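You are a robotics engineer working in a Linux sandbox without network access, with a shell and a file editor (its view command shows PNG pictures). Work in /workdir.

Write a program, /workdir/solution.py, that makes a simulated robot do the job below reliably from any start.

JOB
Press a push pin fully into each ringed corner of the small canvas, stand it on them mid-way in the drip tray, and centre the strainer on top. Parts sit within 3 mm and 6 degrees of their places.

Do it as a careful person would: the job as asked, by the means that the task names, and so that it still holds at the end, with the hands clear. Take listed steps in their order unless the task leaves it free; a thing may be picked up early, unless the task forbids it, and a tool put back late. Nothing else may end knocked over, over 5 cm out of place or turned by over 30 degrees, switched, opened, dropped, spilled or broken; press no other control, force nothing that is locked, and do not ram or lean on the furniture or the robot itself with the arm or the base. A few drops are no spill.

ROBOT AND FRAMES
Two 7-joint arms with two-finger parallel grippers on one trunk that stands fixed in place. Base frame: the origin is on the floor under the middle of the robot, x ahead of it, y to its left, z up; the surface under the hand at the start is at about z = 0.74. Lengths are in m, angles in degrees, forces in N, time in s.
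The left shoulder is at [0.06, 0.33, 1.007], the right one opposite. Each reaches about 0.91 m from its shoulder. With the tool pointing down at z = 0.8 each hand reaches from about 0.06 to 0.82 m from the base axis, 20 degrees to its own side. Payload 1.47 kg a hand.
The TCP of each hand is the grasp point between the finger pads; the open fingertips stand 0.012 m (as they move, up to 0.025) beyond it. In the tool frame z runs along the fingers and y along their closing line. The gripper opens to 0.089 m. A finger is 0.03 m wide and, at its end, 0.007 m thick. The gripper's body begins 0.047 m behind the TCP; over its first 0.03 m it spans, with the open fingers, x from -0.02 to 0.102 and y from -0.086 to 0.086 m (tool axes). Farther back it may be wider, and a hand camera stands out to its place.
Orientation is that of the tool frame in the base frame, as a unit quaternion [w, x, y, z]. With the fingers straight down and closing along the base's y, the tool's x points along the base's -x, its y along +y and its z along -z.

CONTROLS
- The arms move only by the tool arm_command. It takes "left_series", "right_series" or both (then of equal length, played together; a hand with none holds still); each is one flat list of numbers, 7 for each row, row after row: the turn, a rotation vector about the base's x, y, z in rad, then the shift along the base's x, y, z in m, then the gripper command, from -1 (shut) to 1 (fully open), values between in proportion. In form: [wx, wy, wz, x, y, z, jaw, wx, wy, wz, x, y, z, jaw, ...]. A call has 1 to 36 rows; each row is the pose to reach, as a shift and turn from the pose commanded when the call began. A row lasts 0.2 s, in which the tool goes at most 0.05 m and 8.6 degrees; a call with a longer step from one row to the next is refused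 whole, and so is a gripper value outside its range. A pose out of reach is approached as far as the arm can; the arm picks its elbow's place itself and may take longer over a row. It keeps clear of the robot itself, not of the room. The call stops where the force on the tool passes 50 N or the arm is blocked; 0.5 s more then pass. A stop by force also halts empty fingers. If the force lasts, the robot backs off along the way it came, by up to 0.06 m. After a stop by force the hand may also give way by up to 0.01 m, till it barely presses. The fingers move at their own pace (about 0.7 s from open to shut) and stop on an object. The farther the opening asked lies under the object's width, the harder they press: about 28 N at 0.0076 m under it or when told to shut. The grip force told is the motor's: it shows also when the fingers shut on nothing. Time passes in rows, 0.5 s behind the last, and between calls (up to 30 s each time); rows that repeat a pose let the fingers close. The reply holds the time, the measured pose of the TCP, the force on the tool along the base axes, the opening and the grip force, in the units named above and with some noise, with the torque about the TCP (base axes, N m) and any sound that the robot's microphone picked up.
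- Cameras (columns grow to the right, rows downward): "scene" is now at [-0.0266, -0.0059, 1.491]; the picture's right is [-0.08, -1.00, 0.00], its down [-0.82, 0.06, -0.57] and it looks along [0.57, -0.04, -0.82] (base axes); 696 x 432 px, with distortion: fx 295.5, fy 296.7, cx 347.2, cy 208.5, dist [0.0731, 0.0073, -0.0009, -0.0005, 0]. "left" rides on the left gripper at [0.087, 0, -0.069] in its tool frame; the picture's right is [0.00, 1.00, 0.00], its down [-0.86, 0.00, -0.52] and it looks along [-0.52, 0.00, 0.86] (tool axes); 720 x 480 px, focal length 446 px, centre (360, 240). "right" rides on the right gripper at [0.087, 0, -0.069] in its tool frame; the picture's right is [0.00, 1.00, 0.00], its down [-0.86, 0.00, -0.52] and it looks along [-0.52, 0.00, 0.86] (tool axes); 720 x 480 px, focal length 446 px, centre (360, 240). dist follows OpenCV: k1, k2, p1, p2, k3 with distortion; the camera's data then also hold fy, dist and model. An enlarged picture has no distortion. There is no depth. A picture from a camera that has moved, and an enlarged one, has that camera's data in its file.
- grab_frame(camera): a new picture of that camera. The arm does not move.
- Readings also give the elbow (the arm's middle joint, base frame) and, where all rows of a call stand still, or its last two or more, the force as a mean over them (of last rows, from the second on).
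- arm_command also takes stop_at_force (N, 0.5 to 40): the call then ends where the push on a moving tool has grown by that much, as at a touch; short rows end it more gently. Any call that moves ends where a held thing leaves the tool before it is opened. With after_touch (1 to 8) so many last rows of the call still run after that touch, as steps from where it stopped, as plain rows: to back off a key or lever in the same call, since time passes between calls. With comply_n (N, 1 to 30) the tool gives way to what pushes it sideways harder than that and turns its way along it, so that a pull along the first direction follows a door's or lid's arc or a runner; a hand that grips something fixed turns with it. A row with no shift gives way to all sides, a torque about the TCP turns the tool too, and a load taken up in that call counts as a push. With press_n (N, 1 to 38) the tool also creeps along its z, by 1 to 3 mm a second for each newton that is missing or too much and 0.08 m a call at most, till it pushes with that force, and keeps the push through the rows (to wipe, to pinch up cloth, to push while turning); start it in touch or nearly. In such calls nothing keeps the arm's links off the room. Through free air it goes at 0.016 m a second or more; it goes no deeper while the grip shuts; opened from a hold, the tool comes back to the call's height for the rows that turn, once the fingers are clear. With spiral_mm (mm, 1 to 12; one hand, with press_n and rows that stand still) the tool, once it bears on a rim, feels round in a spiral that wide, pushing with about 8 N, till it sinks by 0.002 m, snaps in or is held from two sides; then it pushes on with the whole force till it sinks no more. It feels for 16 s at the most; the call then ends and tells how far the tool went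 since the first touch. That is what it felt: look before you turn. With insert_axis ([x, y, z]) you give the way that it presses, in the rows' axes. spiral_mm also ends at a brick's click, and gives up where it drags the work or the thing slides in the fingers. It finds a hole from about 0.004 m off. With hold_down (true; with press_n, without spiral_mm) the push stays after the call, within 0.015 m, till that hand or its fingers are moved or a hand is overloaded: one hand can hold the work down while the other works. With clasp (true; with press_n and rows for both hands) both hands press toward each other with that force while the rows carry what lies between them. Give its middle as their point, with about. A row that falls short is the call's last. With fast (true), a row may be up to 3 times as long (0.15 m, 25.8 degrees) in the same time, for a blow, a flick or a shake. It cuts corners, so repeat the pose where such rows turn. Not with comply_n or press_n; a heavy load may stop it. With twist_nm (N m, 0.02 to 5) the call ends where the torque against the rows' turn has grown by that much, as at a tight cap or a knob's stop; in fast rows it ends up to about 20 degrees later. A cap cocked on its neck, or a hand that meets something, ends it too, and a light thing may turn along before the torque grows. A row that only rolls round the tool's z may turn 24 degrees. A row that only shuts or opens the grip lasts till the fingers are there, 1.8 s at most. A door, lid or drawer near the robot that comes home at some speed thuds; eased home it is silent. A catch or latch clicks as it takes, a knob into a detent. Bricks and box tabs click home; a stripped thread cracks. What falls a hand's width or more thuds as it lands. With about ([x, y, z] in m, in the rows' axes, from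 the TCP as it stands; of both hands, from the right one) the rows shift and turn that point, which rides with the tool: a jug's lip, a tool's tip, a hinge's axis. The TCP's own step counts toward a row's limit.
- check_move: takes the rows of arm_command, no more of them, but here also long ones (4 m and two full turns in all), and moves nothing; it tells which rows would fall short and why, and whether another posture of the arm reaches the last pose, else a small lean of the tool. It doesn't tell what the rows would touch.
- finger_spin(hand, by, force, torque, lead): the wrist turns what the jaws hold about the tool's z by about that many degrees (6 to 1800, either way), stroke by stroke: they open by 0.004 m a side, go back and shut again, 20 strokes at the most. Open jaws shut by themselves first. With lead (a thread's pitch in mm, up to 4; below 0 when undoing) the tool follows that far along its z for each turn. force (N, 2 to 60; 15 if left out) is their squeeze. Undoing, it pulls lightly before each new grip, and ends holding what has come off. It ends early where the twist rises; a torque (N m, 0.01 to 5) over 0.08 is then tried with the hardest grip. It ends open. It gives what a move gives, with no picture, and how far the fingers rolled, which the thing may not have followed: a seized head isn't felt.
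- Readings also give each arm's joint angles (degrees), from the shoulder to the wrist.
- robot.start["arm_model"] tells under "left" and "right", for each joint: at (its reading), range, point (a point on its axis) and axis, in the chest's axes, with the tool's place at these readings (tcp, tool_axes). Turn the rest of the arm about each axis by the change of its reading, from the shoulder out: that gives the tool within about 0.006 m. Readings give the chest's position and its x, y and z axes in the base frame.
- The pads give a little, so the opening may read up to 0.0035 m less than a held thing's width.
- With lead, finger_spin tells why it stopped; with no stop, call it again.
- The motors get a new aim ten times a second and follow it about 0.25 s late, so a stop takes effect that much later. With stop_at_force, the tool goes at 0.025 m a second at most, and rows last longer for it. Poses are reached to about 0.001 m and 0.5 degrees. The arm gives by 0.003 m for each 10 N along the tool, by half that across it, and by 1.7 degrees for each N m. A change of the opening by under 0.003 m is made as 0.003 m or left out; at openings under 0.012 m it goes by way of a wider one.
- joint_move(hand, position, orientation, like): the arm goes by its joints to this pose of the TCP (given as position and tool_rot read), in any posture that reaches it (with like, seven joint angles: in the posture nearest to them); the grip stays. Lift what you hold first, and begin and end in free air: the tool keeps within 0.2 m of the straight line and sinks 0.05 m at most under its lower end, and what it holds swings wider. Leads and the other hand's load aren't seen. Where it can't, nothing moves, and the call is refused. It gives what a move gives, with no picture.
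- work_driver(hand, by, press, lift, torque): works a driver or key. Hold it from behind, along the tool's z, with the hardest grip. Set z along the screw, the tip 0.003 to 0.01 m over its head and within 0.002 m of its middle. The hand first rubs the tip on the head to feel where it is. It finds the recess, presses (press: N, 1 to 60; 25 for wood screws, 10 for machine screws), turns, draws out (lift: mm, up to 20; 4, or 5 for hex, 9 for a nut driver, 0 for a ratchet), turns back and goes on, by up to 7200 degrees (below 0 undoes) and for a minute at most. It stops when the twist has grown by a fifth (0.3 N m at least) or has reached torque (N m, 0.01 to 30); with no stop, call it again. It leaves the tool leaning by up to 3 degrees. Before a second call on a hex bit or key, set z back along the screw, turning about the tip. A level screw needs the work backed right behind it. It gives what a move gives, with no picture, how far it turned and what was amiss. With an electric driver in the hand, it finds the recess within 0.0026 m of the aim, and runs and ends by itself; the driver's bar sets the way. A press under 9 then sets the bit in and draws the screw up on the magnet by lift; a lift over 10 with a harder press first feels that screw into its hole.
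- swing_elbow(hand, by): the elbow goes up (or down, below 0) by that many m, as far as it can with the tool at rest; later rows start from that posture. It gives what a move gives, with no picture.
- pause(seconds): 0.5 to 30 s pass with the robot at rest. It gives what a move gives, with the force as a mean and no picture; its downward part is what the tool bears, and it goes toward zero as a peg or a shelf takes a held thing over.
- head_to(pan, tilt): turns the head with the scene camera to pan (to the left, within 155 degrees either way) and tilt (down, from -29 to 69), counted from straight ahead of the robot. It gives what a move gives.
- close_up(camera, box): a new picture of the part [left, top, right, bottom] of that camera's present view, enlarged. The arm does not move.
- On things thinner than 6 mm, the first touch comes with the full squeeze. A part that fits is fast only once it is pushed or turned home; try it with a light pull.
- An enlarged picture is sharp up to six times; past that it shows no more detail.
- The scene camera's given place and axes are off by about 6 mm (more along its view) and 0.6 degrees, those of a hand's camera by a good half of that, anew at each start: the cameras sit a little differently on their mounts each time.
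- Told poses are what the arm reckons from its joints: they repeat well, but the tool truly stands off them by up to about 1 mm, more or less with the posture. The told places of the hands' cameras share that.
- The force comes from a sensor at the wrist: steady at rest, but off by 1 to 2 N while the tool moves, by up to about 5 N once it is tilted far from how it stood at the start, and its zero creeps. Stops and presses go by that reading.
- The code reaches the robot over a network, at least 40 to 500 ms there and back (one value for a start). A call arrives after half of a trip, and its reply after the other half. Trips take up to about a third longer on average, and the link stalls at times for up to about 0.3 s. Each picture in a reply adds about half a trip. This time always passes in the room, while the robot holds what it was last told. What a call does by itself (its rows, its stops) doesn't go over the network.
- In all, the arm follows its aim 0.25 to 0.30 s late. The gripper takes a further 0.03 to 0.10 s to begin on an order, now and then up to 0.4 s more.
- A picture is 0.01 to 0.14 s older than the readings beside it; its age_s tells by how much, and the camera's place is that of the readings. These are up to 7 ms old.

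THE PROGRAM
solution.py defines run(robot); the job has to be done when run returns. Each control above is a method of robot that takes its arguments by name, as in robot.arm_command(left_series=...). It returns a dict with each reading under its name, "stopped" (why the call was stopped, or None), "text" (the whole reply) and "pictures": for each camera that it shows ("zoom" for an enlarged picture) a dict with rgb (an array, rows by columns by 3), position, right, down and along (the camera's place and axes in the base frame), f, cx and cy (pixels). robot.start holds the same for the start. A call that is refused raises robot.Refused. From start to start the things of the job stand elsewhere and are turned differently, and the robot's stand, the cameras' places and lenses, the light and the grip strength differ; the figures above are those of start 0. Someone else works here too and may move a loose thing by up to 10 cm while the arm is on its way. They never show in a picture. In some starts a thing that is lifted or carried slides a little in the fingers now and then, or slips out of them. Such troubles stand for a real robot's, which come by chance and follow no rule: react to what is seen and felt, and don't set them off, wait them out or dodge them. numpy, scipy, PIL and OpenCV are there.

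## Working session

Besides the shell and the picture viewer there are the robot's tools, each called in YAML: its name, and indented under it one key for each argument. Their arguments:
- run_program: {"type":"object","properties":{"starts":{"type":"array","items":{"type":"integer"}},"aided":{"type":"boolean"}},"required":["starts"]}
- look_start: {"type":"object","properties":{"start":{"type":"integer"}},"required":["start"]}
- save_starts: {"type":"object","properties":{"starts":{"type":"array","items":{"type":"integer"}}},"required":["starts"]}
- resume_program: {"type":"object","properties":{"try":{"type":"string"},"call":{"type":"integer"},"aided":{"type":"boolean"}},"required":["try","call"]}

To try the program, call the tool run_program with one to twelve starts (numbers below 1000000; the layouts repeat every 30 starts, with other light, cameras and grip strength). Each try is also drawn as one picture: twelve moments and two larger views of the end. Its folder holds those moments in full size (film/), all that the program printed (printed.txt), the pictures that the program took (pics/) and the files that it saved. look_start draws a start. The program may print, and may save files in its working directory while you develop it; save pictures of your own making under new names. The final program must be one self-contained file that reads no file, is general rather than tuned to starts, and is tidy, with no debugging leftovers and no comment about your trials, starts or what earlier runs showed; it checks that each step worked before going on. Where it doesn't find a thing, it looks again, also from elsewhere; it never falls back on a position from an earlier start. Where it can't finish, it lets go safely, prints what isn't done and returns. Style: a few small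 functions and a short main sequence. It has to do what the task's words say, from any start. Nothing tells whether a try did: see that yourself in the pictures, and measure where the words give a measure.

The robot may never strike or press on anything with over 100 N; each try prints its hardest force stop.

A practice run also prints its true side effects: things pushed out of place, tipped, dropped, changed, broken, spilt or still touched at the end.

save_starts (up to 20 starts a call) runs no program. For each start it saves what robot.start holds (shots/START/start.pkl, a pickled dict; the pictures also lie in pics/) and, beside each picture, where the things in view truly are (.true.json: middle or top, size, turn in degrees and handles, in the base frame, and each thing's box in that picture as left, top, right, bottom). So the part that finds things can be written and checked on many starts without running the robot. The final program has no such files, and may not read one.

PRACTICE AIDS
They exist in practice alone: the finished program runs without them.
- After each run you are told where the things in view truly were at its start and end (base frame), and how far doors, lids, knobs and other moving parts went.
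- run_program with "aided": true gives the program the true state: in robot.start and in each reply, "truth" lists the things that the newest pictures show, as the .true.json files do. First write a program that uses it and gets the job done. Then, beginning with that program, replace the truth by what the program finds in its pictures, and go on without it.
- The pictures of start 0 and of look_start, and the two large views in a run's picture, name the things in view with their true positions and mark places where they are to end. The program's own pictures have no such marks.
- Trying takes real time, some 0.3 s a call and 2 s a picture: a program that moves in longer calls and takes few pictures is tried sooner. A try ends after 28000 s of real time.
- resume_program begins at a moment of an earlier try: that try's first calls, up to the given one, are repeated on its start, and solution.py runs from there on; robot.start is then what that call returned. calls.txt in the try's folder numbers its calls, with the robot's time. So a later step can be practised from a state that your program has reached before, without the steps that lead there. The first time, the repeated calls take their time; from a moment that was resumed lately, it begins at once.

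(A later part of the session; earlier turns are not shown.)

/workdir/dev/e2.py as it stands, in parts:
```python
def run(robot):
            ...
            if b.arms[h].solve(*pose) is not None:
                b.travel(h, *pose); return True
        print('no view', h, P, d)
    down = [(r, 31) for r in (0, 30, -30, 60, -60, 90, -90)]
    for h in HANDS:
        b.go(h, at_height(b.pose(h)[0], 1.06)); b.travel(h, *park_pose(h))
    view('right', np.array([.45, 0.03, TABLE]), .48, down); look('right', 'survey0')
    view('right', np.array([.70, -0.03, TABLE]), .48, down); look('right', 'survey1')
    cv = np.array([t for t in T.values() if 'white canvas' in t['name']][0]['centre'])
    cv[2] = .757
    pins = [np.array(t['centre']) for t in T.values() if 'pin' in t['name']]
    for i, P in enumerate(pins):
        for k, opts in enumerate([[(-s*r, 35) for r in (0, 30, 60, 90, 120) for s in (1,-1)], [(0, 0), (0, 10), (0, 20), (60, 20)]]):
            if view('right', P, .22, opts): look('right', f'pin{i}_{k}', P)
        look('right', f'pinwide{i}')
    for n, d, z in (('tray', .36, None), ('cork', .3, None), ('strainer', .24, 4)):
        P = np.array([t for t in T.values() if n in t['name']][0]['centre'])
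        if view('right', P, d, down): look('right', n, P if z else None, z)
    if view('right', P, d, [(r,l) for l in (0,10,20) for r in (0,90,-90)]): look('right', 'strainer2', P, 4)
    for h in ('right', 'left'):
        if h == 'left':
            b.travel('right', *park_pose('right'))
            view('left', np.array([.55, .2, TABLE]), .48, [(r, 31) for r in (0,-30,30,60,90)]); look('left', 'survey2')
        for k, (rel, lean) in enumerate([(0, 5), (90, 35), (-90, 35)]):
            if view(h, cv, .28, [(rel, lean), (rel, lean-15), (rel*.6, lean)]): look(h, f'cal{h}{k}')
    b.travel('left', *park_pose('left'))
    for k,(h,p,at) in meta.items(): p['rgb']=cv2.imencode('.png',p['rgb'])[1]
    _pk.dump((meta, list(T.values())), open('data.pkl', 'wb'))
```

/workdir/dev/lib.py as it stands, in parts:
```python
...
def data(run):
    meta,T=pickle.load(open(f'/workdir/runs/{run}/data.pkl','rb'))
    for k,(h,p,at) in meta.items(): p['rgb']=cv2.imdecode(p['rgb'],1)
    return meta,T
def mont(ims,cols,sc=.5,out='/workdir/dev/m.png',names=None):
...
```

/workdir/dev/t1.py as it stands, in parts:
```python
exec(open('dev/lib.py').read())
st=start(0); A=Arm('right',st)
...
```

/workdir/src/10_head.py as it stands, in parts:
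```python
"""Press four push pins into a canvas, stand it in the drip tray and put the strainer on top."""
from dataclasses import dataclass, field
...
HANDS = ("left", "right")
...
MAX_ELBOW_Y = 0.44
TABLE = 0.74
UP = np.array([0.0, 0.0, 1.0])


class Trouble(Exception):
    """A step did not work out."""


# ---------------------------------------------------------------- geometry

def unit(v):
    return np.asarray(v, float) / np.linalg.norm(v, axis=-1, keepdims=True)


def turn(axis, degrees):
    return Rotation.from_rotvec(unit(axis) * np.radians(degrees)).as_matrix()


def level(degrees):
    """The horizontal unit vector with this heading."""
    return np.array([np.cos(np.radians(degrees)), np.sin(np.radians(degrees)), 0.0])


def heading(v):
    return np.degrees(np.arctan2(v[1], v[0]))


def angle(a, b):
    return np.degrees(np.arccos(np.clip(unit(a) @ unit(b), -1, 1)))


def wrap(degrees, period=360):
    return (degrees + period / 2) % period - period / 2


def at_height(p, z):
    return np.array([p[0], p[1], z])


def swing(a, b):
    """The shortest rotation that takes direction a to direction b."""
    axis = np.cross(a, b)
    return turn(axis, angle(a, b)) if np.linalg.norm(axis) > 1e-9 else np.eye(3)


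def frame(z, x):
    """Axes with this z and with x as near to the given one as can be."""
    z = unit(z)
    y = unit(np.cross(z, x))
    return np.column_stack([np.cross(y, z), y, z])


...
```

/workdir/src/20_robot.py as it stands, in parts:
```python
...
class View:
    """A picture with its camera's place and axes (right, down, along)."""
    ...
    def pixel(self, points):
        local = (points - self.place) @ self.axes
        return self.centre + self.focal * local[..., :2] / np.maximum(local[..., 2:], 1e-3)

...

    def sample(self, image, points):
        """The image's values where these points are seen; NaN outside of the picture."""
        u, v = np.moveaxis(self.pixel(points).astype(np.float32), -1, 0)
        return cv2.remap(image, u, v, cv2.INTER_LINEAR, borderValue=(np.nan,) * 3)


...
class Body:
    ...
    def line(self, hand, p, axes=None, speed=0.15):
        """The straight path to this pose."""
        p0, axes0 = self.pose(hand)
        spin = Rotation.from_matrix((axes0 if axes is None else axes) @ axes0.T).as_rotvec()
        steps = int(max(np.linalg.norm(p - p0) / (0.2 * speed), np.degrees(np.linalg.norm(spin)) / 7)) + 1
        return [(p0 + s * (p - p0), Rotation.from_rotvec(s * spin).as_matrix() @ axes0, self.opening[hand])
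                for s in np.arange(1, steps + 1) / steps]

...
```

View /workdir/dev/m.png

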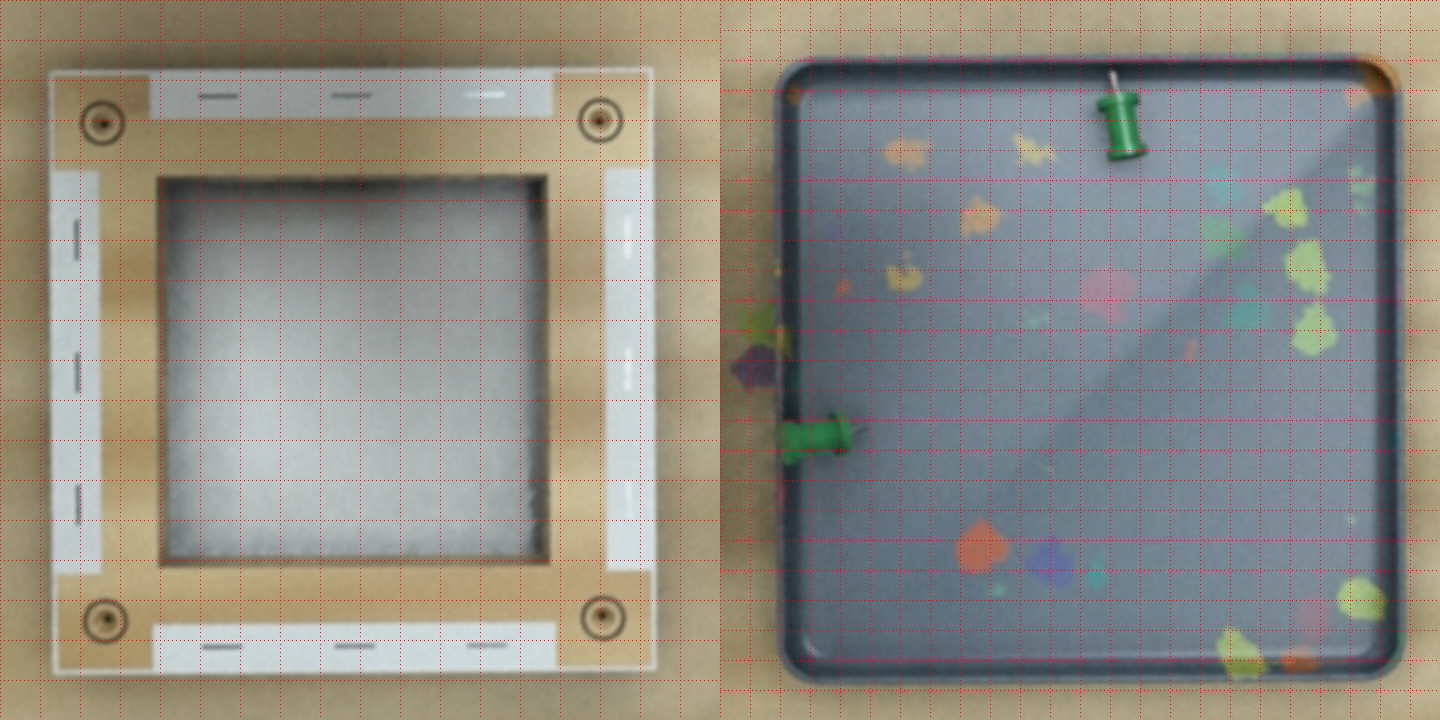

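```bash
cd /workdir; python3 - <<'E'
s=open('src/10_head.py').read()
s=s.replace('''TABLE = 0.74
UP = np.array([0.0, 0.0, 1.0])
''','''UP = np.array([0.0, 0.0, 1.0])

TABLE = 0.74
CANVAS_HALF, CANVAS_THICK, OPENING_HALF, RING_OFFSET = 0.075, 0.017, 0.0485, 0.062
TRAY_HALF, TRAY_HEIGHT, TRAY_FLOOR, TRAY_WALL = 0.105, 0.014, 0.004, 0.006
CORK_HALF, CORK_HEIGHT = (0.075, 0.022), 0.020
STRAINER_RADIUS, STRAINER_RIM, STRAINER_HEIGHT, KNOB = 0.0268, 0.020, 0.034, 0.011
LEAFLET_HALF, LEAFLET_DEPTH, LEAFLET_HEIGHT = 0.21, 0.19, 0.265
PIN_LENGTH, NEEDLE = 0.020, 0.009
# Collar, waist and head of a pin: from, to (along the needle, from its root) and radius.
PIN_PARTS = ((-0.003, 0.0, 0.0075), (-0.017, -0.003, 0.0052), (-0.020, -0.017, 0.007))
CORNERS = np.array([[1, 1, 0], [-1, 1, 0], [-1, -1, 0], [1, -1, 0]])
''')
open('src/10_head.py','w').write(s)
E
cat > src/30_vision.py <<'E'

# ---------------------------------------------------------------- flat things

@dataclass
class Spot:
    """Where a thing stands: the middle of its top and its turn about the vertical."""
    place: np.ndarray
    yaw: float = 0.0

    def world(self, points):
        return self.place + np.asarray(points) @ turn(UP, self.yaw).T

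    def local(self, points):
        return (points - self.place) @ turn(UP, self.yaw)


def ratio(rgb, a, b):
    return np.log((rgb[..., a] + 12) / (rgb[..., b] + 12))


def warmth(rgb):
    """High on wood and cork; low on fabric, metal and the tray."""
    return ratio(rgb, 0, 2)


def coldness(rgb):
    return -warmth(rgb)


def redness(rgb):
    return ratio(rgb, 0, 1)


def lightness(rgb):
    return np.log(rgb[..., 0] + 12)


def greenness(rgb):
    """Above zero on the pins, but not on lime or teal paint."""
    return np.minimum(ratio(rgb, 1, 0) - 0.3, ratio(rgb, 1, 2) - 0.17)


def canvas_pattern(u, v):
    far, near = np.maximum(abs(u), abs(v)), np.minimum(abs(u), abs(v))
    white = (far < OPENING_HALF) | ((far > 0.063) & (far < CANVAS_HALF) & (near < 0.05))
    return np.where(far < CANVAS_HALF + 0.008, white, np.nan)


def box_pattern(half_u, half_v, border, depth=1.0):
    def pattern(u, v):
        outside = np.maximum(abs(u) - half_u, abs(v) - half_v)
        return np.where((outside < border) & (outside > -depth), outside < 0, np.nan)
    return pattern


def disc_pattern(u, v):
    return np.where(np.hypot(u, v) < STRAINER_RADIUS + 0.014, np.hypot(u, v) < STRAINER_RADIUS, np.nan)


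def leaflet_pattern(u, v):
    return np.where((abs(u) < LEAFLET_HALF + 0.01) & (abs(v) < 0.022), (v > 0) & (abs(u) < LEAFLET_HALF), np.nan)


def top_view(views, middle, half, cell=0.002):
    """The level of `middle` as seen from above, out of the steepest views; NaN where unseen."""
    steps = np.arange(-half, half + cell / 2, cell)
    points = middle + np.stack(np.meshgrid(steps, steps, [0.0]), -1)[:, :, 0]
    picture = np.full(points.shape, np.nan, np.float32)
    best = np.zeros(points.shape[:2])
    for view in views:
        colours = view.sample(view.past_fingers(), points)
        steep = unit(view.place - points)[..., 2] * np.isfinite(colours[..., 0])
        picture[steep > best] = colours[steep > best]
        best = np.maximum(best, steep)
    return picture, points


def search(views, feature, pattern, size, middle, half, yaws):
    """The spot within `half` of `middle` where the pattern fits best, and how well (up to 1)."""
    cell, cells = 0.002, int(size / 0.002)
    picture, points = top_view(views, middle, half + cells * cell, cell)
    seen = np.isfinite(picture[..., 0]).astype(np.float32)
    values = np.nan_to_num(feature(picture) - np.nanmedian(feature(picture)))
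    steps = np.arange(-cells, cells + 1) * cell
    grid = np.stack(np.meshgrid(steps, steps, [0.0]), -1)[:, :, 0]
    best = None, 0.0
    for yaw in yaws:
        wanted = pattern(*np.moveaxis(grid @ turn(UP, yaw), -1, 0)[:2])
        used, wanted = np.isfinite(wanted), np.nan_to_num(wanted)
        count, total, squares, inside, product = (
            cv2.matchTemplate(image, kernel.astype(np.float32), cv2.TM_CCORR) for image, kernel in
            ((seen, used), (values, used), (values ** 2, used), (seen, wanted), (values, wanted)))
        count = np.maximum(count, 1)
        spread = (squares - total ** 2 / count + count * 0.02 ** 2) * (inside - inside ** 2 / count)
        score = (product - total * inside / count) / np.sqrt(np.maximum(spread, 1e-3))
        score *= np.minimum(1, count / (0.8 * used.sum())) ** 2
        row, column = np.unravel_index(score.argmax(), score.shape)
        if score[row, column] > best[1]:
            best = Spot(points[row + cells, column + cells], yaw), float(score[row, column])
    return best


def box_edges(half_u, half_v, corner=0.006, facing=1):
    """Points along a rectangle's sides, short of the corners, and their normals."""
    points, normals = [], []
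    for k, (out, along) in enumerate([(half_u, half_v), (half_v, half_u)] * 2):
        for s in np.linspace(corner - along, along - corner, 24):
            points.append(out * level(90 * k) + s * level(90 * k + 90))
            normals.append(facing * level(90 * k))
    return np.array(points), np.array(normals)


def circle_edges(radius, facing=1):
    normals = level(np.arange(0, 360, 6.0)).T
    return radius * normals, facing * normals


def snap(view, feature, spot, edges, reach=0.005):
    """Moves an outline onto edges where the feature falls along the normals.

    Returns the spot and the share of the outline that lies on such an edge.
    """
    local, local_normals = edges
    blur = max(0.6, 0.0003 * view.focal / np.linalg.norm(spot.place - view.place))
    image = cv2.GaussianBlur(feature(view.past_fingers()), None, blur)
    for span in (reach, 0.002):
        points, normals = spot.world(local), local_normals @ turn(UP, spot.yaw).T
        steps = np.linspace(-span, span, 81)
        profiles = view.sample(image, points[:, None] + steps[:, None] * normals[:, None])
        slopes = np.nan_to_num(-ndimage.gaussian_filter1d(profiles, 0.0003 / (span / 40), order=1))
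        peak = slopes.max(1, keepdims=True)
        weights = np.maximum(slopes - 0.7 * peak, 0) + 1e-12
        offsets = weights @ steps / weights.sum(1)
        found = peak[:, 0] > max(0.25 * np.percentile(peak, 75), 0.6 * span / 40 / 0.02)
        if found.sum() < 8:
            return spot, 0.0
        design = np.column_stack([normals[:, :2], np.cross(points - spot.place, normals)[:, 2]])[found]
        fit = least_squares(lambda x: np.r_[(design @ x - offsets[found]) * 1e3, x[2]], np.zeros(3),
                            loss="soft_l1", f_scale=0.2)
        spot = Spot(spot.place + [*fit.x[:2], 0], spot.yaw + np.degrees(fit.x[2]))
    return spot, np.sum(np.abs(fit.fun[:-1]) < 0.7) / len(local)


@dataclass
class Shape:
    """How a flat thing is recognised."""
    name: str
    height: float
    feature: object
    pattern: object
    size: float
    yaws: object
    edges: tuple
    least_score: float = 0.6
    least_share: float = 0.45

    def find(self, views, near, half):
        spot, score = search(views, self.feature, self.pattern, self.size,
                             at_height(near, TABLE + self.height), half, self.yaws)
        if score < self.least_score:
            return None
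        spot, share = max((snap(view, self.feature, spot, self.edges) for view in views), key=lambda fit: fit[1])
        return spot if share >= self.least_share else None


CANVAS = Shape("canvas", CANVAS_THICK, coldness, canvas_pattern, 0.12, range(0, 90, 3),
               box_edges(0.063, 0.063, 0.018, -1))
TRAY = Shape("drip tray", TRAY_HEIGHT - 0.001, coldness, box_pattern(TRAY_HALF, TRAY_HALF, 0.016, 0.025), 0.17,
             range(0, 90, 3), box_edges(TRAY_HALF, TRAY_HALF, 0.018))
CORK = Shape("cork block", CORK_HEIGHT, redness, box_pattern(*CORK_HALF, 0.012), 0.096, range(0, 180, 3),
             box_edges(*CORK_HALF), 0.5, 0.0)
STRAINER = Shape("strainer", STRAINER_RIM, coldness, disc_pattern, 0.042, [0], circle_edges(STRAINER_RADIUS))
LEAFLET = Shape("leaflet", 0.0, coldness, leaflet_pattern, 0.222, range(-70, 26, 2),
                (np.outer(np.linspace(-0.19, 0.19, 60), level(0)), np.tile(level(-90), (60, 1))), 0.6, 0.3)


def ring_places(canvas):
    return canvas.world(RING_OFFSET * CORNERS)


def find_ring(view, near, reach=0.003):
    """The middle of the ring at about this place, or None."""
    outer, inner = circle_edges(0.006, -1), circle_edges(0.0045)
    spot, share = snap(view, lightness, Spot(near), outer, reach)
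    if share > 0.6:
        again, share = snap(view, lightness, spot, inner, 0.0012)
        if share > 0.6:
            return (spot.place + again.place) / 2
    return None


def camera_correction(sightings, canvas):
    """The camera's offset on its mount, from [(picture, ring number, pixel)], and the misfit in px."""
    def misfit(x):
        rings = ring_places(Spot(canvas.place + x[6:9], canvas.yaw + np.degrees(x[9])))
        views = {id(picture): View(dict(picture, rgb=np.zeros(0)), x[:6]) for picture, _, _ in sightings}
        errors = [views[id(picture)].pixel(rings[k]) - pixel for picture, k, pixel in sightings]
        return np.r_[np.ravel(errors), x[:3] / 0.01, x[3:6] / 0.012, x[8] / 0.001]
    fit = least_squares(misfit, np.zeros(10), x_scale=0.001)
    return fit.x[:6], np.sqrt(np.mean(fit.fun[:-7] ** 2))


# ---------------------------------------------------------------- pins

@dataclass
class Pin:
    """A pin's pose: the root of its needle and the way that the needle points."""
    root: np.ndarray
    axis: np.ndarray

    def at(self, along):
        return self.root + along * self.axis

    @property
    def middle(self):
        return self.at(-PIN_LENGTH / 2)

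    def rims(self, count=32):
        """For each of the pin's parts, points on its two rims."""
        across = swing(UP, self.axis * np.sign(self.axis[2] or 1))
        circle = level(np.arange(count) * 360 / count).T @ across.T
        return [np.vstack([self.at(a) + radius * circle, self.at(b) + radius * circle])
                for a, b, radius in PIN_PARTS]


def green_places(views, middle, half):
    """The middles of the pin-sized green patches on the table."""
    picture, points = top_view(views, at_height(middle, TABLE + 0.01), half, 0.001)
    density = cv2.GaussianBlur((greenness(picture) > 0).astype(np.float32), None, 5.0)
    places = []
    for row, column in np.argwhere((density == ndimage.maximum_filter(density, 13)) & (density > 0.3)):
        if all(np.linalg.norm(points[row, column] - place) > 0.012 for place in places):
            places.append(points[row, column])
    return places


def green_outline(view, near):
    """Pixels on the outline of what is green around this place."""
    scale = view.focal / np.linalg.norm(near - view.place)
    rgb = cv2.GaussianBlur(view.rgb, None, 1.2)
    green = cv2.morphologyEx((greenness(rgb) > 0).astype(np.uint8), cv2.MORPH_OPEN, np.ones((3, 3)))
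    outlines = [line[:, 0] for line in cv2.findContours(green, cv2.RETR_EXTERNAL, cv2.CHAIN_APPROX_NONE)[0]
                if cv2.contourArea(line) > 12e-6 * scale ** 2]
    pixels = np.vstack(outlines + [np.zeros((0, 2), int)])
    inside = (pixels > 1).all(1) & (pixels < np.array(green.shape[::-1]) - 2).all(1)
    pixels = pixels[inside & (np.linalg.norm(pixels - view.pixel(near), axis=1) < 0.021 * scale)]
    return pixels[::max(1, len(pixels) // 130)].astype(float)


def outline_misfit(view, pixels, pin):
    """How far these pixels lie outside of the pin's silhouette, in mm."""
    gaps = []
    for rims in pin.rims():
        hull = view.pixel(rims)
        hull = hull[cv2.convexHull(hull.astype(np.float32), returnPoints=False)[:, 0]]
        normals = unit((np.roll(hull, -1, 0) - hull) @ [[0, -1], [1, 0]])
        gaps.append((pixels @ normals.T - (hull * normals).sum(1)).max(1))
    return np.min(gaps, 0) * 1e3 * np.linalg.norm(pin.middle - view.place) / view.focal


def fit_pin(views, guesses, depth_slack=0.004):
    """The pose, near one of the guesses, whose silhouette fits the green outline; None if none does."""
    outlines = [(view, green_outline(view, guesses[0].middle)) for view in views]
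    if min(len(pixels) for _, pixels in outlines) < 40:
        return None

    def misfit(pin):
        return np.concatenate([outline_misfit(view, pixels, pin) for view, pixels in outlines])

    def cost(pin):
        return np.mean(np.minimum(np.abs(misfit(pin)), 1.0))

    def refine(guess, tolerance):
        across = frame(guess.axis, np.roll(guess.axis, 1) * [1, -1, 0.5])[:, :2]

        def moved(x):
            axis = unit(guess.axis + across @ x[3:] / 10)
            return Pin(guess.middle + x[:3] / 1e3 + axis * PIN_LENGTH / 2, axis)
        return moved(least_squares(
            lambda x: np.r_[misfit(moved(x - 10)), (x[:3] - 10) * 1e-4 / depth_slack], np.full(5, 10.0),
            loss="cauchy", f_scale=tolerance, diff_step=1e-3, max_nfev=20, ftol=1e-3).x - 10)

    best = min((refine(guess, 0.7) for guess in sorted(guesses, key=cost)[:6]), key=cost)
    options = [best] if len(guesses) == 1 else [best, Pin(best.at(-PIN_LENGTH), -best.axis)]
    best = min((refine(option, 0.15) for option in options), key=cost)
    return best if np.mean(np.abs(misfit(best)) < 0.35) > 0.45 else None


def any_pin(middle):
    """Guesses for a pin with its middle here, pointing any way."""
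    axes = [unit(level(yaw) + rise * UP) for yaw in range(0, 360, 20) for rise in (0, -0.6)] + [UP, -UP]
    return [Pin(middle + axis * PIN_LENGTH / 2, axis) for axis in axes]

E
python3 - <<'E'
s=open('/workdir/src/20_robot.py').read()
s=s.replace('''    def sample(self, image, points):''','''    def past_fingers(self):
        """The picture with NaN where the open fingers may hide the scene."""
        if self.focal > 600:
            return self.rgb
        rows, columns = np.indices(self.rgb.shape[:2])
        across = np.abs(columns - self.centre[0]) / self.focal
        hidden = ((rows - self.centre[1]) / self.focal > 0.12) & (across > 0.3)
        dark = cv2.dilate((self.rgb.max(2) < 62).astype(np.uint8), np.ones((7, 7))) > 0
        return np.where((hidden & dark)[..., None], np.float32(np.nan), self.rgb)

    def sample(self, image, points):''')
open('/workdir/src/20_robot.py','w').write(s)
E
cat > dev/t3.py <<'E'
exec(open('dev/lib.py').read())
import sys,time
def tr(T,n): return [t for t in T if n in t['name']]
for run in sys.argv[1:]:
    m,T=data(run); print('=====',run)
    corr={}
    cv=tr(T,'white canvas')[0]
    for h in HANDS:
        S=[]
        for k in range(3):
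            if f'cal{h}{k}' not in m: continue
            p=m[f'cal{h}{k}'][1]; v=View(p); c=CANVAS.find([v],np.array(cv['centre']),.05)
            if k==0: c0=c
            c.yaw=c0.yaw+wrap(c.yaw-c0.yaw,90)
            for i,r in enumerate(ring_places(c)):
                r=find_ring(v,r)
                if r is not None: S.append((p,i,v.pixel(r)))
        corr[h],e=camera_correction(S,c0); print(h,len(S),corr[h][:3]*1e3,np.degrees(corr[h][3:]),round(e,2))
    V={k:View(p,corr[h]) for k,(h,p,at) in m.items()}
    sv=[V[f'survey{i}'] for i in range(3)]
    for sh,n in ((CANVAS,'white canvas'),(TRAY,'tray'),(CORK,'cork'),(STRAINER,'strainer'),(LEAFLET,'leaflet')):
        t0=time.time(); near=np.array([.57,0.,0])
        sp,sc=search(sv,sh.feature,sh.pattern,sh.size,at_height(near,TABLE+sh.height),.33,sh.yaws)
        fits=[snap(v,sh.feature,sp,sh.edges) for v in sv]; sp,share=max(fits,key=lambda f:f[1])
        t=tr(T,n)
        if t:
            t=t[0]; c=np.array(t['centre'])
            if n=='leaflet': c=c-level(t['yaw']+90)*.0965
            print(f'{n:13s} score {sc:.2f} share {share:.2f}',((sp.place-c)[:2]*1e3).round(1),round(wrap(sp.yaw-t['yaw'],90),1),round(time.time()-t0,1))
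        else: print(n,sp,sc,share)
    print(np.array(green_places(sv,np.array([.57,0,0]),.36))[:,:2].round(3).tolist())
    for i,t in enumerate(tr(T,'pin')[:4]):
        t0=time.time(); at=m[f'pin{i}_0'][2]; t=min(tr(T,'pin'),key=lambda t:np.linalg.norm(t['centre']-at))
        g=any_pin(at_height(at,.75)+[.002,-.002,0])
        for vs in ([0,1],[0],[1]):
            vv=[V[f'pin{i}_{k}'] for k in vs]
            pin=fit_pin(vv,g)
            if pin is None: print('  none',vs); continue
            r=np.concatenate([outline_misfit(v,green_outline(v,at),pin) for v in vv])
            print('  pin',vs,((pin.at(-.0055)-t['centre'])*1e3).round(1),'tilt',round(angle(pin.axis,-UP),1),t['tilt'],'head',round(heading(pin.axis),1),t['yaw'],'in',np.mean(abs(r)<.35).round(2),'med',np.median(r).round(2),round(time.time()-t0,1))
E
python3 dev/t3.py 010_start0 010_start17 010_start19 010_start23
```

```text
Traceback (most recent call last):
  File "/workdir/dev/t3.py", line 1, in <module>
    exec(open('dev/lib.py').read())
    ~~~~^^^^^^^^^^^^^^^^^^^^^^^^^^^
  File "<string>", line 2, in <module>
  File "/workdir/src/30_vision.py", line 172, in <module>
    STRAINER = Shape("strainer", STRAINER_RIM, coldness, disc_pattern, 0.042, [0], circle_edges(STRAINER_RADIUS))
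                                                                                   ~~~~~~~~~~~~^^^^^^^^^^^^^^^^^
  File "/workdir/src/30_vision.py", line 114, in circle_edges
    normals = level(np.arange(0, 360, 6.0)).T
              ~~~~~^^^^^^^^^^^^^^^^^^^^^^^^
  File "/workdir/src/10_head.py", line 49, in level
    return np.array([np.cos(np.radians(degrees)), np.sin(np.radians(degrees)), 0.0])
           ~~~~~~~~^^^^^^^^^^^^^^^^^^^^^^^^^^^^^^^^^^^^^^^^^^^^^^^^^^^^^^^^^^^^^^^^^
ValueError: setting an array element with a sequence. The requested array has an inhomogeneous shape after 1 dimensions. The detected shape was (3,) + inhomogeneous part.
```

```bash
cd /workdir; python3 - <<'E'
s=open('src/10_head.py').read()
s=s.replace("    return np.array([np.cos(np.radians(degrees)), np.sin(np.radians(degrees)), 0.0])","    radians = np.radians(degrees)\n    return np.stack([np.cos(radians), np.sin(radians), 0 * radians], -1)")
open('src/10_head.py','w').write(s)
s=open('src/30_vision.py').read()
s=s.replace("6.0)).T","6.0))").replace("/ count).T @","/ count) @")
open('src/30_vision.py','w').write(s)
E
python3 dev/t3.py 010_start0 010_start17 010_start19 010_start23
```

```text
===== 010_start0Traceback (most recent call last):
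  File "/workdir/dev/t3.py", line 14, in <module>
    c.yaw=c0.yaw+wrap(c.yaw-c0.yaw,90)
          ^^^^^^
AttributeError: 'NoneType' object has no attribute 'yaw'
```

```bash
cd /workdir; python3 - <<'E'
exec(open('dev/lib.py').read())
m,T=data('010_start0'); v=View(m['calright0'][1]); sh=CANVAS
sp,sc=search([v],sh.feature,sh.pattern,sh.size,np.array([.416,.024,.757]),.05,sh.yaws); print(sp,sc, snap(v,sh.feature,sp,sh.edges))
pic,pts=top_view([v],np.array([.416,.024,.757]),.17)
print(pic.shape,np.isnan(pic).mean())
mont([v.past_fingers(),cv2.resize(pic,None,fx=2.8,fy=2.8)],2,.6)
E
```

```text
Spot(place=array([0.414, 0.022, 0.757]), yaw=27) 0.7742140889167786 (Spot(place=array([0.4141, 0.0204, 0.757 ]), yaw=np.float64(25.579080497663917)), np.float64(0.0))
(171, 171, 3) 0.15105502547792482
```

```bash
cd /workdir; python3 - <<'E'
s=open('src/30_vision.py').read()
old=s[s.index("        design = np.column_stack([normals[:, :2]"):s.index("@dataclass\nclass Shape")]
new='''        arms = points - spot.place
        design = np.column_stack([normals[:, :2], np.cross(arms, normals)[:, 2], (arms * normals).sum(1)])[found]
        fit = least_squares(lambda x: np.r_[(design @ x - offsets[found]) * 1e3, x[2], 20 * x[3]], np.zeros(4),
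                            loss="soft_l1", f_scale=0.2)
        spot = Spot(spot.place + [*fit.x[:2], 0], spot.yaw + np.degrees(fit.x[2]))
        local = local * (1 + np.clip(fit.x[3], -0.04, 0.04))
    return spot, np.sum(np.abs(fit.fun[:-2]) < 0.6) / len(local)


'''
s=s.replace(old,new)
open('src/30_vision.py','w').write(s)
E
python3 dev/t3.py 010_start0 010_start17 010_start19 010_start23
```

```text
===== 010_start0
left 12 [ 0.0937  1.794  -2.1305] [-0.0757  0.0143  0.0248] 0.12
right 11 [-1.3885 -1.3691  4.5057] [ 0.1284 -0.0643 -0.0621] 0.13
white canvas  score 0.89 share 1.00 [-1.5 -0.8] -0.3 0.6
tray          score 0.88 share 0.96 [-1.3 -0.1] -0.2 0.5
cork          score 0.85 share 0.64 [ 1.7 -2.7] -0.2 1.2
strainer      score 0.53 share 0.37 [ 17.6 367.4] -29.0 0.3
leaflet       score 0.89 share 1.00 [0.3 1.8] 0.1 2.9
[[0.61, -0.096], [0.696, 0.066], [0.509, 0.116], [0.638, 0.182]]
  pin [0, 1] [-1.   0.4  0.9] tilt 90.7 92 head -149.5 120.0 in 0.88 med -0.12 0.3
  pin [0] [-0.6  0.5 -2.9] tilt 91.0 92 head -149.3 120.0 in 0.97 med -0.02 0.5
  pin [1] [-2.2 -0.4 -2.2] tilt 92.8 92 head -149.4 120.0 in 0.99 med -0.0 0.8
  pin [0, 1] [-0.9 -0.4  0.7] tilt 91.2 92 head -55.4 -146.0 in 0.94 med -0.02 0.4
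  pin [0] [-0.8 -0.5  1.2] tilt 92.1 92 head -55.2 -146.0 in 1.0 med -0.06 0.6
  pin [1] [-1.3 -0.4 -0. ] tilt 90.5 92 head -55.9 -146.0 in 0.91 med 0.01 0.9
  pin [0, 1] [-1.1  0.5  1.5] tilt 88.9 92 head -128.7 140.0 in 0.58 med -0.19 0.4
  pin [0] [-0.6  0.6 -2.6] tilt 88.0 92 head -128.5 140.0 in 0.73 med -0.06 0.6
  pin [1] [-2.  -0.9 -1.8] tilt 98.6 92 head -127.9 140.0 in 0.77 med -0.08 0.8
  pin [0, 1] [-8.7  4.7  0.5] tilt 89.2 92 head 148.8 -121.0 in 0.57 med -0.17 0.4
  pin [0] [-0.7  0.1  0.5] tilt 92.9 92 head -29.8 -121.0 in 0.72 med -0.04 0.6
  pin [1] [-4.  -1.6 -4.2] tilt 84.1 92 head -34.4 -121.0 in 0.7 med -0.05 0.9
===== 010_start17
left 12 [-1.2937  4.2464 -1.6175] [-0.0003 -0.0423 -0.0645] 0.15
right 12 [0.5031 3.2529 0.9412] [-0.0631  0.0056 -0.0439] 0.05
white canvas  score 0.90 share 1.00 [0.4 0.8] -0.3 0.5
tray          score 0.89 share 0.91 [-0.6  0.5] 0.2 0.5
cork          score 0.73 share 0.67 [0.4 0.6] 0.2 0.8
strainer      score 0.83 share 1.00 [-0.2  0.1] -20.0 0.2
leaflet       score 0.90 share 0.97 [-4954.7   130.7] 0.5 2.3
[[0.667, 0.022], [0.701, 0.057], [0.506, 0.11], [0.564, 0.123], [0.457, 0.197]]
  pin [0, 1] [ 0.7 -0.1  0. ] tilt 87.2 92 head 136.5 46.0 in 0.64 med -0.17 0.4
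  pin [0] [  1.7   0.5 -10.3] tilt 94.1 92 head 137.4 46.0 in 0.84 med -0.05 0.6
  pin [1] [-0.1 -1.7 -2.8] tilt 88.0 92 head 139.0 46.0 in 0.68 med -0.07 0.8
  pin [0, 1] [ 0.4 -0.1  0.5] tilt 90.9 92 head -100.4 169.0 in 0.72 med -0.11 0.4
  pin [0] [ 0.7 -0.  -2.4] tilt 91.6 92 head -100.2 169.0 in 0.74 med -0.06 0.7
  pin [1] [-0.4 -1.2 -1.8] tilt 111.5 92 head -94.5 169.0 in 0.88 med 0.01 0.9
  pin [0, 1] [ 1.2 -0.1  0.7] tilt 59.5 59 head -9.1 -90.0 in 0.91 med -0.07 0.4
  pin [0] [-5.8  1.3 -0.9] tilt 52.3 59 head 167.7 -90.0 in 0.9 med -0.03 0.6
  pin [1] [ 1.1 -0.6 -0.8] tilt 65.1 59 head -6.6 -90.0 in 0.9 med -0.0 0.8
  none [0, 1]
  none [0]
  pin [1] [-2.1 -3.2 -6.5] tilt 178.1 180 head 60.1 -12.0 in 0.74 med -0.03 0.7
===== 010_start19
left 12 [-2.1651 -0.7717  2.2256] [-0.1147 -0.017  -0.0815] 0.21
right 12 [ 1.9478 -0.718  -3.5088] [-0.1117  0.1287  0.0716] 0.16
white canvas  score 0.89 share 1.00 [-0.5  0.1] 0.0 0.5
tray          score 0.88 share 0.94 [0.4 0.7] -0.2 0.5
cork          score 0.71 share 0.60 [0.5 1.7] 0.2 0.7
strainer      score 0.80 share 1.00 [-0.6 -0.5] 29.0 0.2
leaflet       score 0.90 share 0.95 [28.   2.1] 0.2 2.2
[[0.606, -0.101], [0.607, 0.019], [0.576, 0.099], [0.458, 0.256]]
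  pin [0, 1] [-0.   0.3  0.4] tilt 93.5 92 head 124.5 34.0 in 0.51 med -0.29 0.3
  pin [0] [ 0.6 -0.2 -4.3] tilt 88.3 92 head 124.9 34.0 in 0.53 med -0.32 0.5
  pin [1] [-1.6 -0.1 -1. ] tilt 96.6 92 head 122.7 34.0 in 0.71 med -0.07 0.7
  none [0, 1]
  pin [0] [ 0.9 -0.4 -4.8] tilt 85.5 92 head 177.6 87.0 in 0.47 med -0.42 0.5
  pin [1] [ -7.6  -4.5 -10.2] tilt 109.1 92 head 171.0 87.0 in 0.7 med -0.01 0.8
  pin [0, 1] [-0.   0.1  0.3] tilt 2.8 4 head -7.1 -79.0 in 0.96 med 0.04 0.5
  none [0]
  pin [1] [-0.1  0.2  0.2] tilt 3.7 4 head -12.0 -79.0 in 0.95 med -0.0 0.9
  none [0, 1]
  none [0]
  pin [1] [ -4.2  -6.  -12.7] tilt 105.4 92 head -141.4 129.0 in 0.82 med -0.03 0.9
===== 010_start23
left 12 [1.2976 1.7567 0.0626] [0.0125 0.0578 0.1123] 0.17
right 12 [2.1944 0.5784 4.8814] [0.1303 0.0591 0.2025] 0.35
white canvas  score 0.89 share 1.00 [ 0.7 -0.1] 0.3 0.5
tray          score 0.87 share 0.95 [-1.   0.9] 0.2 0.5
cork          score 0.76 share 0.53 [0.1 3.4] 0.2 0.7
strainer      score 0.76 share 1.00 [-0.6  1.7] 40.0 0.2
leaflet       score 0.90 share 1.00 [-6.4  3.2] -0.1 2.2
[[0.501, -0.174], [0.617, -0.085], [0.409, 0.162], [0.427, 0.17]]
  pin [0, 1] [0.3 0.1 0.6] tilt 90.0 92 head 30.6 -61.0 in 0.45 med -0.16 0.3
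  pin [0] [-6.6 -4.9 -0.5] tilt 85.4 92 head -148.8 -61.0 in 0.59 med -0.07 0.5
  none [1]
  none [0, 1]
  none [0]
  pin [1] [-2.9 -0.8 -5.2] tilt 32.4 92 head 27.0 -65.0 in 0.56 med -0.11 0.9
  none [0, 1]
  none [0]
  none [1]
  none [0, 1]
  pin [0] [ 1.6 -0.4 -5.9] tilt 84.9 92 head 139.7 49.0 in 0.6 med -0.19 0.7
  pin [1] [-6.9 -0.7 -9.8] tilt 98.9 92 head 137.2 49.0 in 0.8 med -0.04 1.0
```

```bash
cd /workdir; cat > dev/t4.py <<'E'
exec(open('dev/lib.py').read())
L=[('010_start23','pin1_0'),('010_start23','pin1_1'),('010_start23','pin2_0'),('010_start19','pin1_0'),('010_start17','pin1_1'),('010_start0','pin3_1')]
o=[]
for r,k in L:
    m,T=data(r); h,p,at=m[k]; v=View(p); rgb=cv2.GaussianBlur(v.rgb,None,1.2)
    im=v.rgb.copy()
    for c in cv2.findContours((greenness(rgb)>0).astype(np.uint8),1,1)[0]: im[c[:,0,1],c[:,0,0]]=(255,0,255)
    c=np.clip(v.pixel(at).astype(int),[200,200],[520,280]); sl=np.s_[c[1]-200:c[1]+200,c[0]-200:c[0]+200]
    o+= [im[sl],(128+ratio(rgb,1,0)*250)[sl]]
mont(o,4,.9)
E
python3 dev/t4.py
```

```text
(no output)
```

View /workdir/dev/m.png

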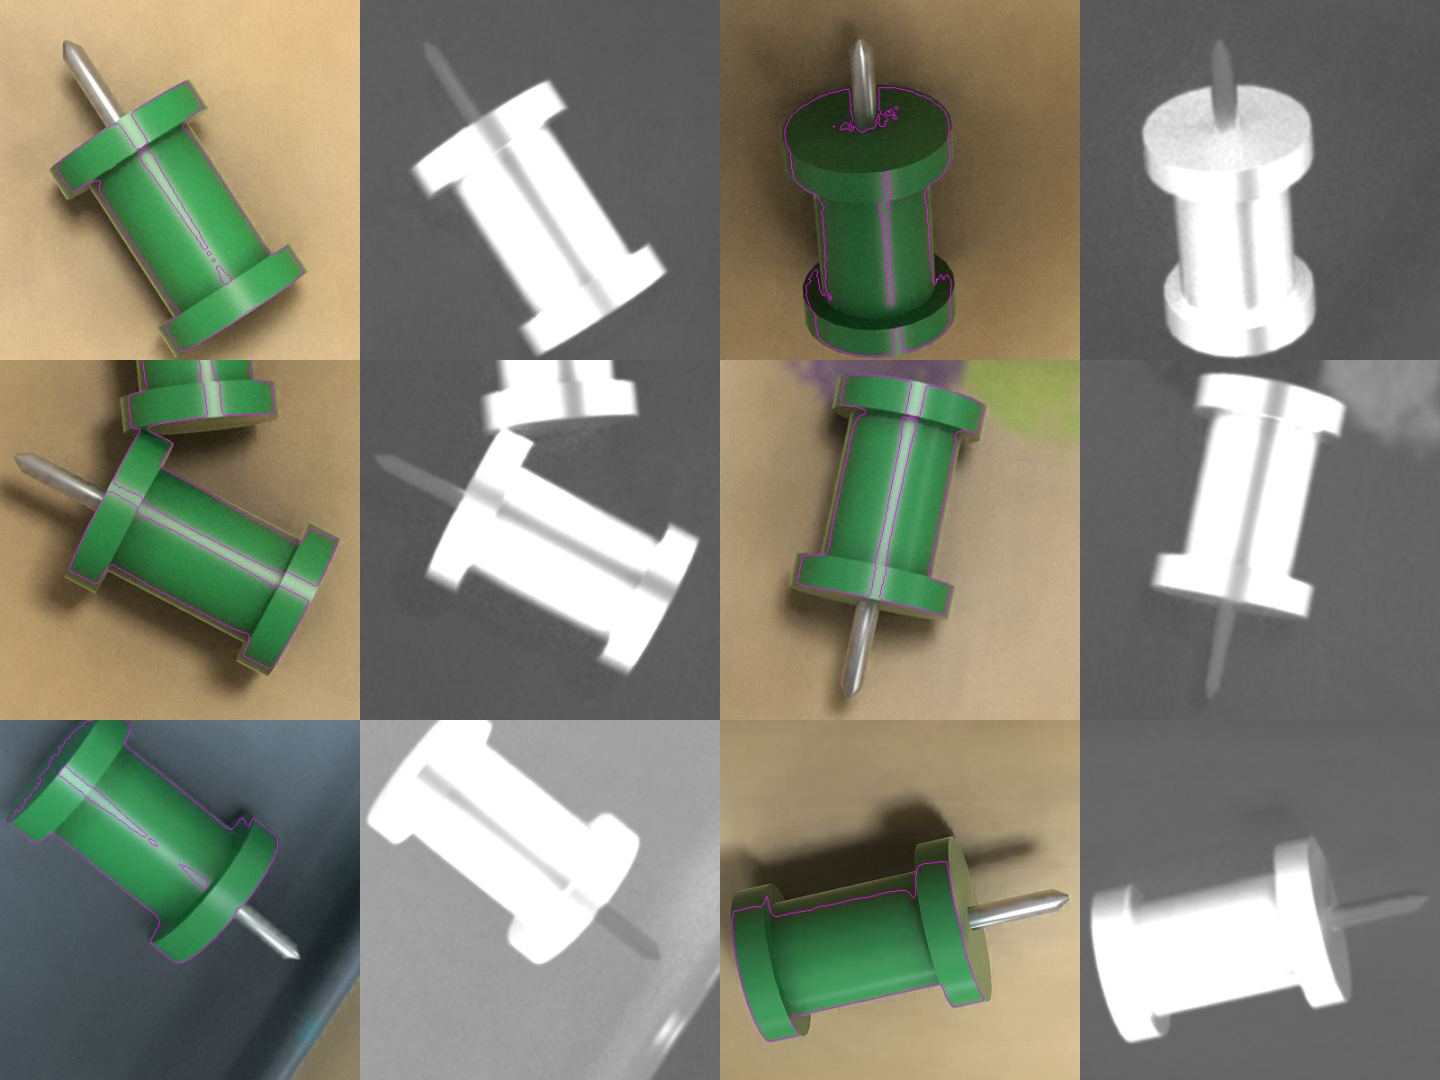

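```bash
cd /workdir; python3 - <<'E'
s=open('src/30_vision.py').read()
old=s[s.index("    rgb = cv2.GaussianBlur(view.rgb, None, 1.2)"):s.index("    outlines = [line[:, 0]")]
new='''    rgb = cv2.GaussianBlur(view.rgb, None, 1.2)
    core = cv2.morphologyEx((greenness(rgb) > 0).astype(np.uint8), cv2.MORPH_OPEN, np.ones((3, 3)))
    tint = 0.68 * ratio(rgb, 1, 0) + 0.32 * ratio(rgb, 1, 2)
    gap = cv2.distanceTransform(1 - core, cv2.DIST_L2, 3) / scale
    around = tint[(gap > 0.003) & (gap < 0.006)]
    if len(around) == 0:
        return np.zeros((0, 2))
    green = ((gap < 0.0022) & (tint > np.median(around) + 0.085)).astype(np.uint8)
    green = cv2.morphologyEx(green, cv2.MORPH_OPEN, np.ones((3, 3)))
    green = cv2.morphologyEx(green, cv2.MORPH_CLOSE, np.ones((7, 7)))
'''
s=s.replace(old,new)
s=s.replace('''def fit_pin(views''','''def needle_evidence(view, pin):
    """Above zero if the picture shows a needle where this pose has one, below zero if it shows none."""
    sight = unit(view.place - pin.root)
    side = unit(np.cross(pin.axis, sight) + 1e-9)
    along = np.linspace(0.002, NEEDLE - 0.001, 12)
    if pin.axis @ sight < 0:
        along = along[along * np.tan(np.radians(angle(pin.axis, -sight))) > 0.0085]
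    if len(along) == 0:
        return 0.0
    across = np.array([-0.0021, -0.0004, 0.0, 0.0004, 0.0021])
    colours = np.log(view.sample(view.rgb, pin.at(along[:, None, None]) + across[:, None] * side) + 12)
    tones = np.dstack([colours[..., 0] - colours[..., 2], colours[..., 0] - colours[..., 1], colours[..., 1] / 3])
    contrast = np.linalg.norm(tones[:, 1:4, None] - tones[:, None, ::4], axis=-1).min(2).max(1)
    return np.nansum(np.clip(contrast / 0.08 - 1, -1, 1)) / 12


def fit_pin(views''')
s=s.replace('''    best = min((refine(option, 0.15) for option in options), key=cost)
''','''    best = min((refine(option, 0.15) for option in options),
               key=lambda pin: cost(pin) - 0.1 * np.mean([needle_evidence(view, pin) for view in views]))
''')
s=s.replace("yaw + np.degrees(fit.x[2]))\n        local","yaw + np.degrees(fit.x[2]))\n        local").replace("fit.x[3], -0.04","fit.x[3], -0.04").replace("1e3, x[2], 20 * x[3]]","1e3, 5 * x[2], 20 * x[3]]")
open('src/30_vision.py','w').write(s)
s=open('dev/t3.py').read()
s=s.replace("round(time.time()-t0,1))\n" ,"round(time.time()-t0,1))\n")
s=s.replace("'med',np.median(r).round(2),","'med',np.median(r).round(2),'ndl',[round(float(needle_evidence(v,q)),1) for q in (pin,Pin(pin.at(-.02),-pin.axis)) for v in vv],")
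s=s.replace("for vs in ([0,1],[0],[1]):","for vs in ([0,1],[1]):")
open('dev/t3.py','w').write(s)
E
python3 dev/t3.py 010_start0 010_start17 010_start19 010_start23 | grep -e pin -e none -e ==
```

```text
===== 010_start0
  pin [0, 1] [-1.1  0.4  1.1] tilt 92.2 92 head -149.4 120.0 in 0.9 med 0.07 ndl [0.9, 0.8, -0.3, -0.2] 0.3
  pin [1] [-0.6  0.6  2.1] tilt 90.8 92 head -149.4 120.0 in 0.81 med 0.02 ndl [0.8, -0.1] 0.5
  pin [0, 1] [-0.8 -0.4  1. ] tilt 92.3 92 head -55.1 -146.0 in 0.85 med 0.07 ndl [1.0, 1.0, -0.9, -0.8] 0.3
  pin [1] [3.7 1.9 8.8] tilt 81.1 92 head -62.1 -146.0 in 0.71 med 0.02 ndl [1.0, -0.9] 0.6
  pin [0, 1] [-1.1  0.2  2.3] tilt 91.9 92 head -128.6 140.0 in 1.0 med -0.0 ndl [1.0, 1.0, -0.9, -0.6] 0.3
  pin [1] [-1.1  0.2  1.9] tilt 91.7 92 head -128.6 140.0 in 1.0 med 0.01 ndl [1.0, -0.6] 0.5
  pin [0, 1] [-1.1  0.   0.8] tilt 91.3 92 head -30.0 -121.0 in 0.97 med 0.03 ndl [1.0, 1.0, -0.6, -0.8] 0.4
  pin [1] [16.6 14.6 35.2] tilt 85.6 92 head -34.8 -121.0 in 0.65 med -0.11 ndl [-0.3, -0.7] 0.6
===== 010_start17
  pin [0, 1] [0.6 0.3 0.4] tilt 91.5 92 head 137.2 46.0 in 0.87 med -0.01 ndl [1.0, 1.0, -0.8, -0.8] 0.4
  pin [1] [1.4 0.7 1.9] tilt 89.3 92 head 138.8 46.0 in 0.98 med 0.02 ndl [1.0, -0.8] 0.6
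  pin [0, 1] [ 0.5 -0.1  0.7] tilt 91.5 92 head -100.3 169.0 in 1.0 med 0.08 ndl [1.0, 1.0, -0.8, -0.8] 0.4
  pin [1] [2.4 0.3 6.6] tilt 109.3 92 head -94.8 169.0 in 0.89 med -0.01 ndl [0.9, -0.8] 0.6
  pin [0, 1] [ 1.1 -0.1  0.7] tilt 58.0 59 head -9.2 -90.0 in 0.92 med 0.09 ndl [0.2, 1.0, -0.2, -0.8] 0.4
  pin [1] [2.3 0.9 3.1] tilt 59.7 59 head -9.3 -90.0 in 0.92 med 0.05 ndl [0.9, -0.8] 0.7
  pin [0, 1] [2.  1.  3.4] tilt 54.4 180 head -132.5 -12.0 in 0.54 med -0.02 ndl [-0.2, 0.0, -0.1, 0.2] 0.4
  pin [1] [1.6 0.5 2.4] tilt 55.1 180 head -132.5 -12.0 in 0.75 med -0.03 ndl [0.0, 0.2] 0.6
===== 010_start19
  pin [0, 1] [0.2 0.2 0.9] tilt 91.5 92 head 125.3 34.0 in 0.99 med 0.05 ndl [1.0, 1.0, -0.9, -0.7] 0.3
  pin [1] [0.9 0.6 2.2] tilt 92.0 92 head 125.1 34.0 in 1.0 med 0.02 ndl [1.0, -0.7] 0.5
  pin [0, 1] [-0.1 -0.1  1.2] tilt 91.1 92 head 178.1 87.0 in 0.63 med 0.01 ndl [1.0, 0.7, -0.4, 0.2] 0.3
  pin [1] [0.1 0.9 3.7] tilt 102.0 92 head 173.5 87.0 in 0.64 med 0.03 ndl [0.7, 0.2] 0.6
  none [0, 1]
  pin [1] [-1.8 -0.4  7.1] tilt 65.3 4 head -152.2 -79.0 in 0.92 med -0.01 ndl [0.0, 0.1] 0.6
  pin [0, 1] [ 0.3 -0.7  0.6] tilt 90.8 92 head -139.6 129.0 in 0.7 med 0.0 ndl [1.0, 0.8, -0.6, -0.5] 0.3
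  pin [1] [ 0.3 -0.5  0.9] tilt 91.3 92 head -139.8 129.0 in 0.86 med 0.0 ndl [0.8, -0.6] 0.5
===== 010_start23
  pin [0, 1] [0.7 0.  2. ] tilt 98.0 92 head 30.5 -61.0 in 0.58 med 0.05 ndl [1.0, 1.0, -0.2, 0.1] 0.6
  pin [1] [0.7 1.1 2.6] tilt 33.8 92 head 8.4 -61.0 in 0.61 med 0.03 ndl [0.5, 0.6] 1.1
  none [0, 1]
  pin [1] [-1.4 -0.3 -2.3] tilt 24.7 92 head 31.8 -65.0 in 0.78 med 0.01 ndl [0.3, -0.0] 1.2
  none [0, 1]
  pin [1] [0.4 0.5 1. ] tilt 92.2 92 head 86.6 -4.0 in 0.54 med 0.02 ndl [1.0, -0.4] 1.0
  pin [0, 1] [0.6 0.  0.2] tilt 91.6 92 head 140.7 49.0 in 0.72 med 0.04 ndl [1.0, 0.9, -0.7, -0.7] 0.6
  pin [1] [0.3 0.9 1.1] tilt 91.9 92 head 140.7 49.0 in 0.97 med 0.01 ndl [0.9, -0.7] 1.1
```

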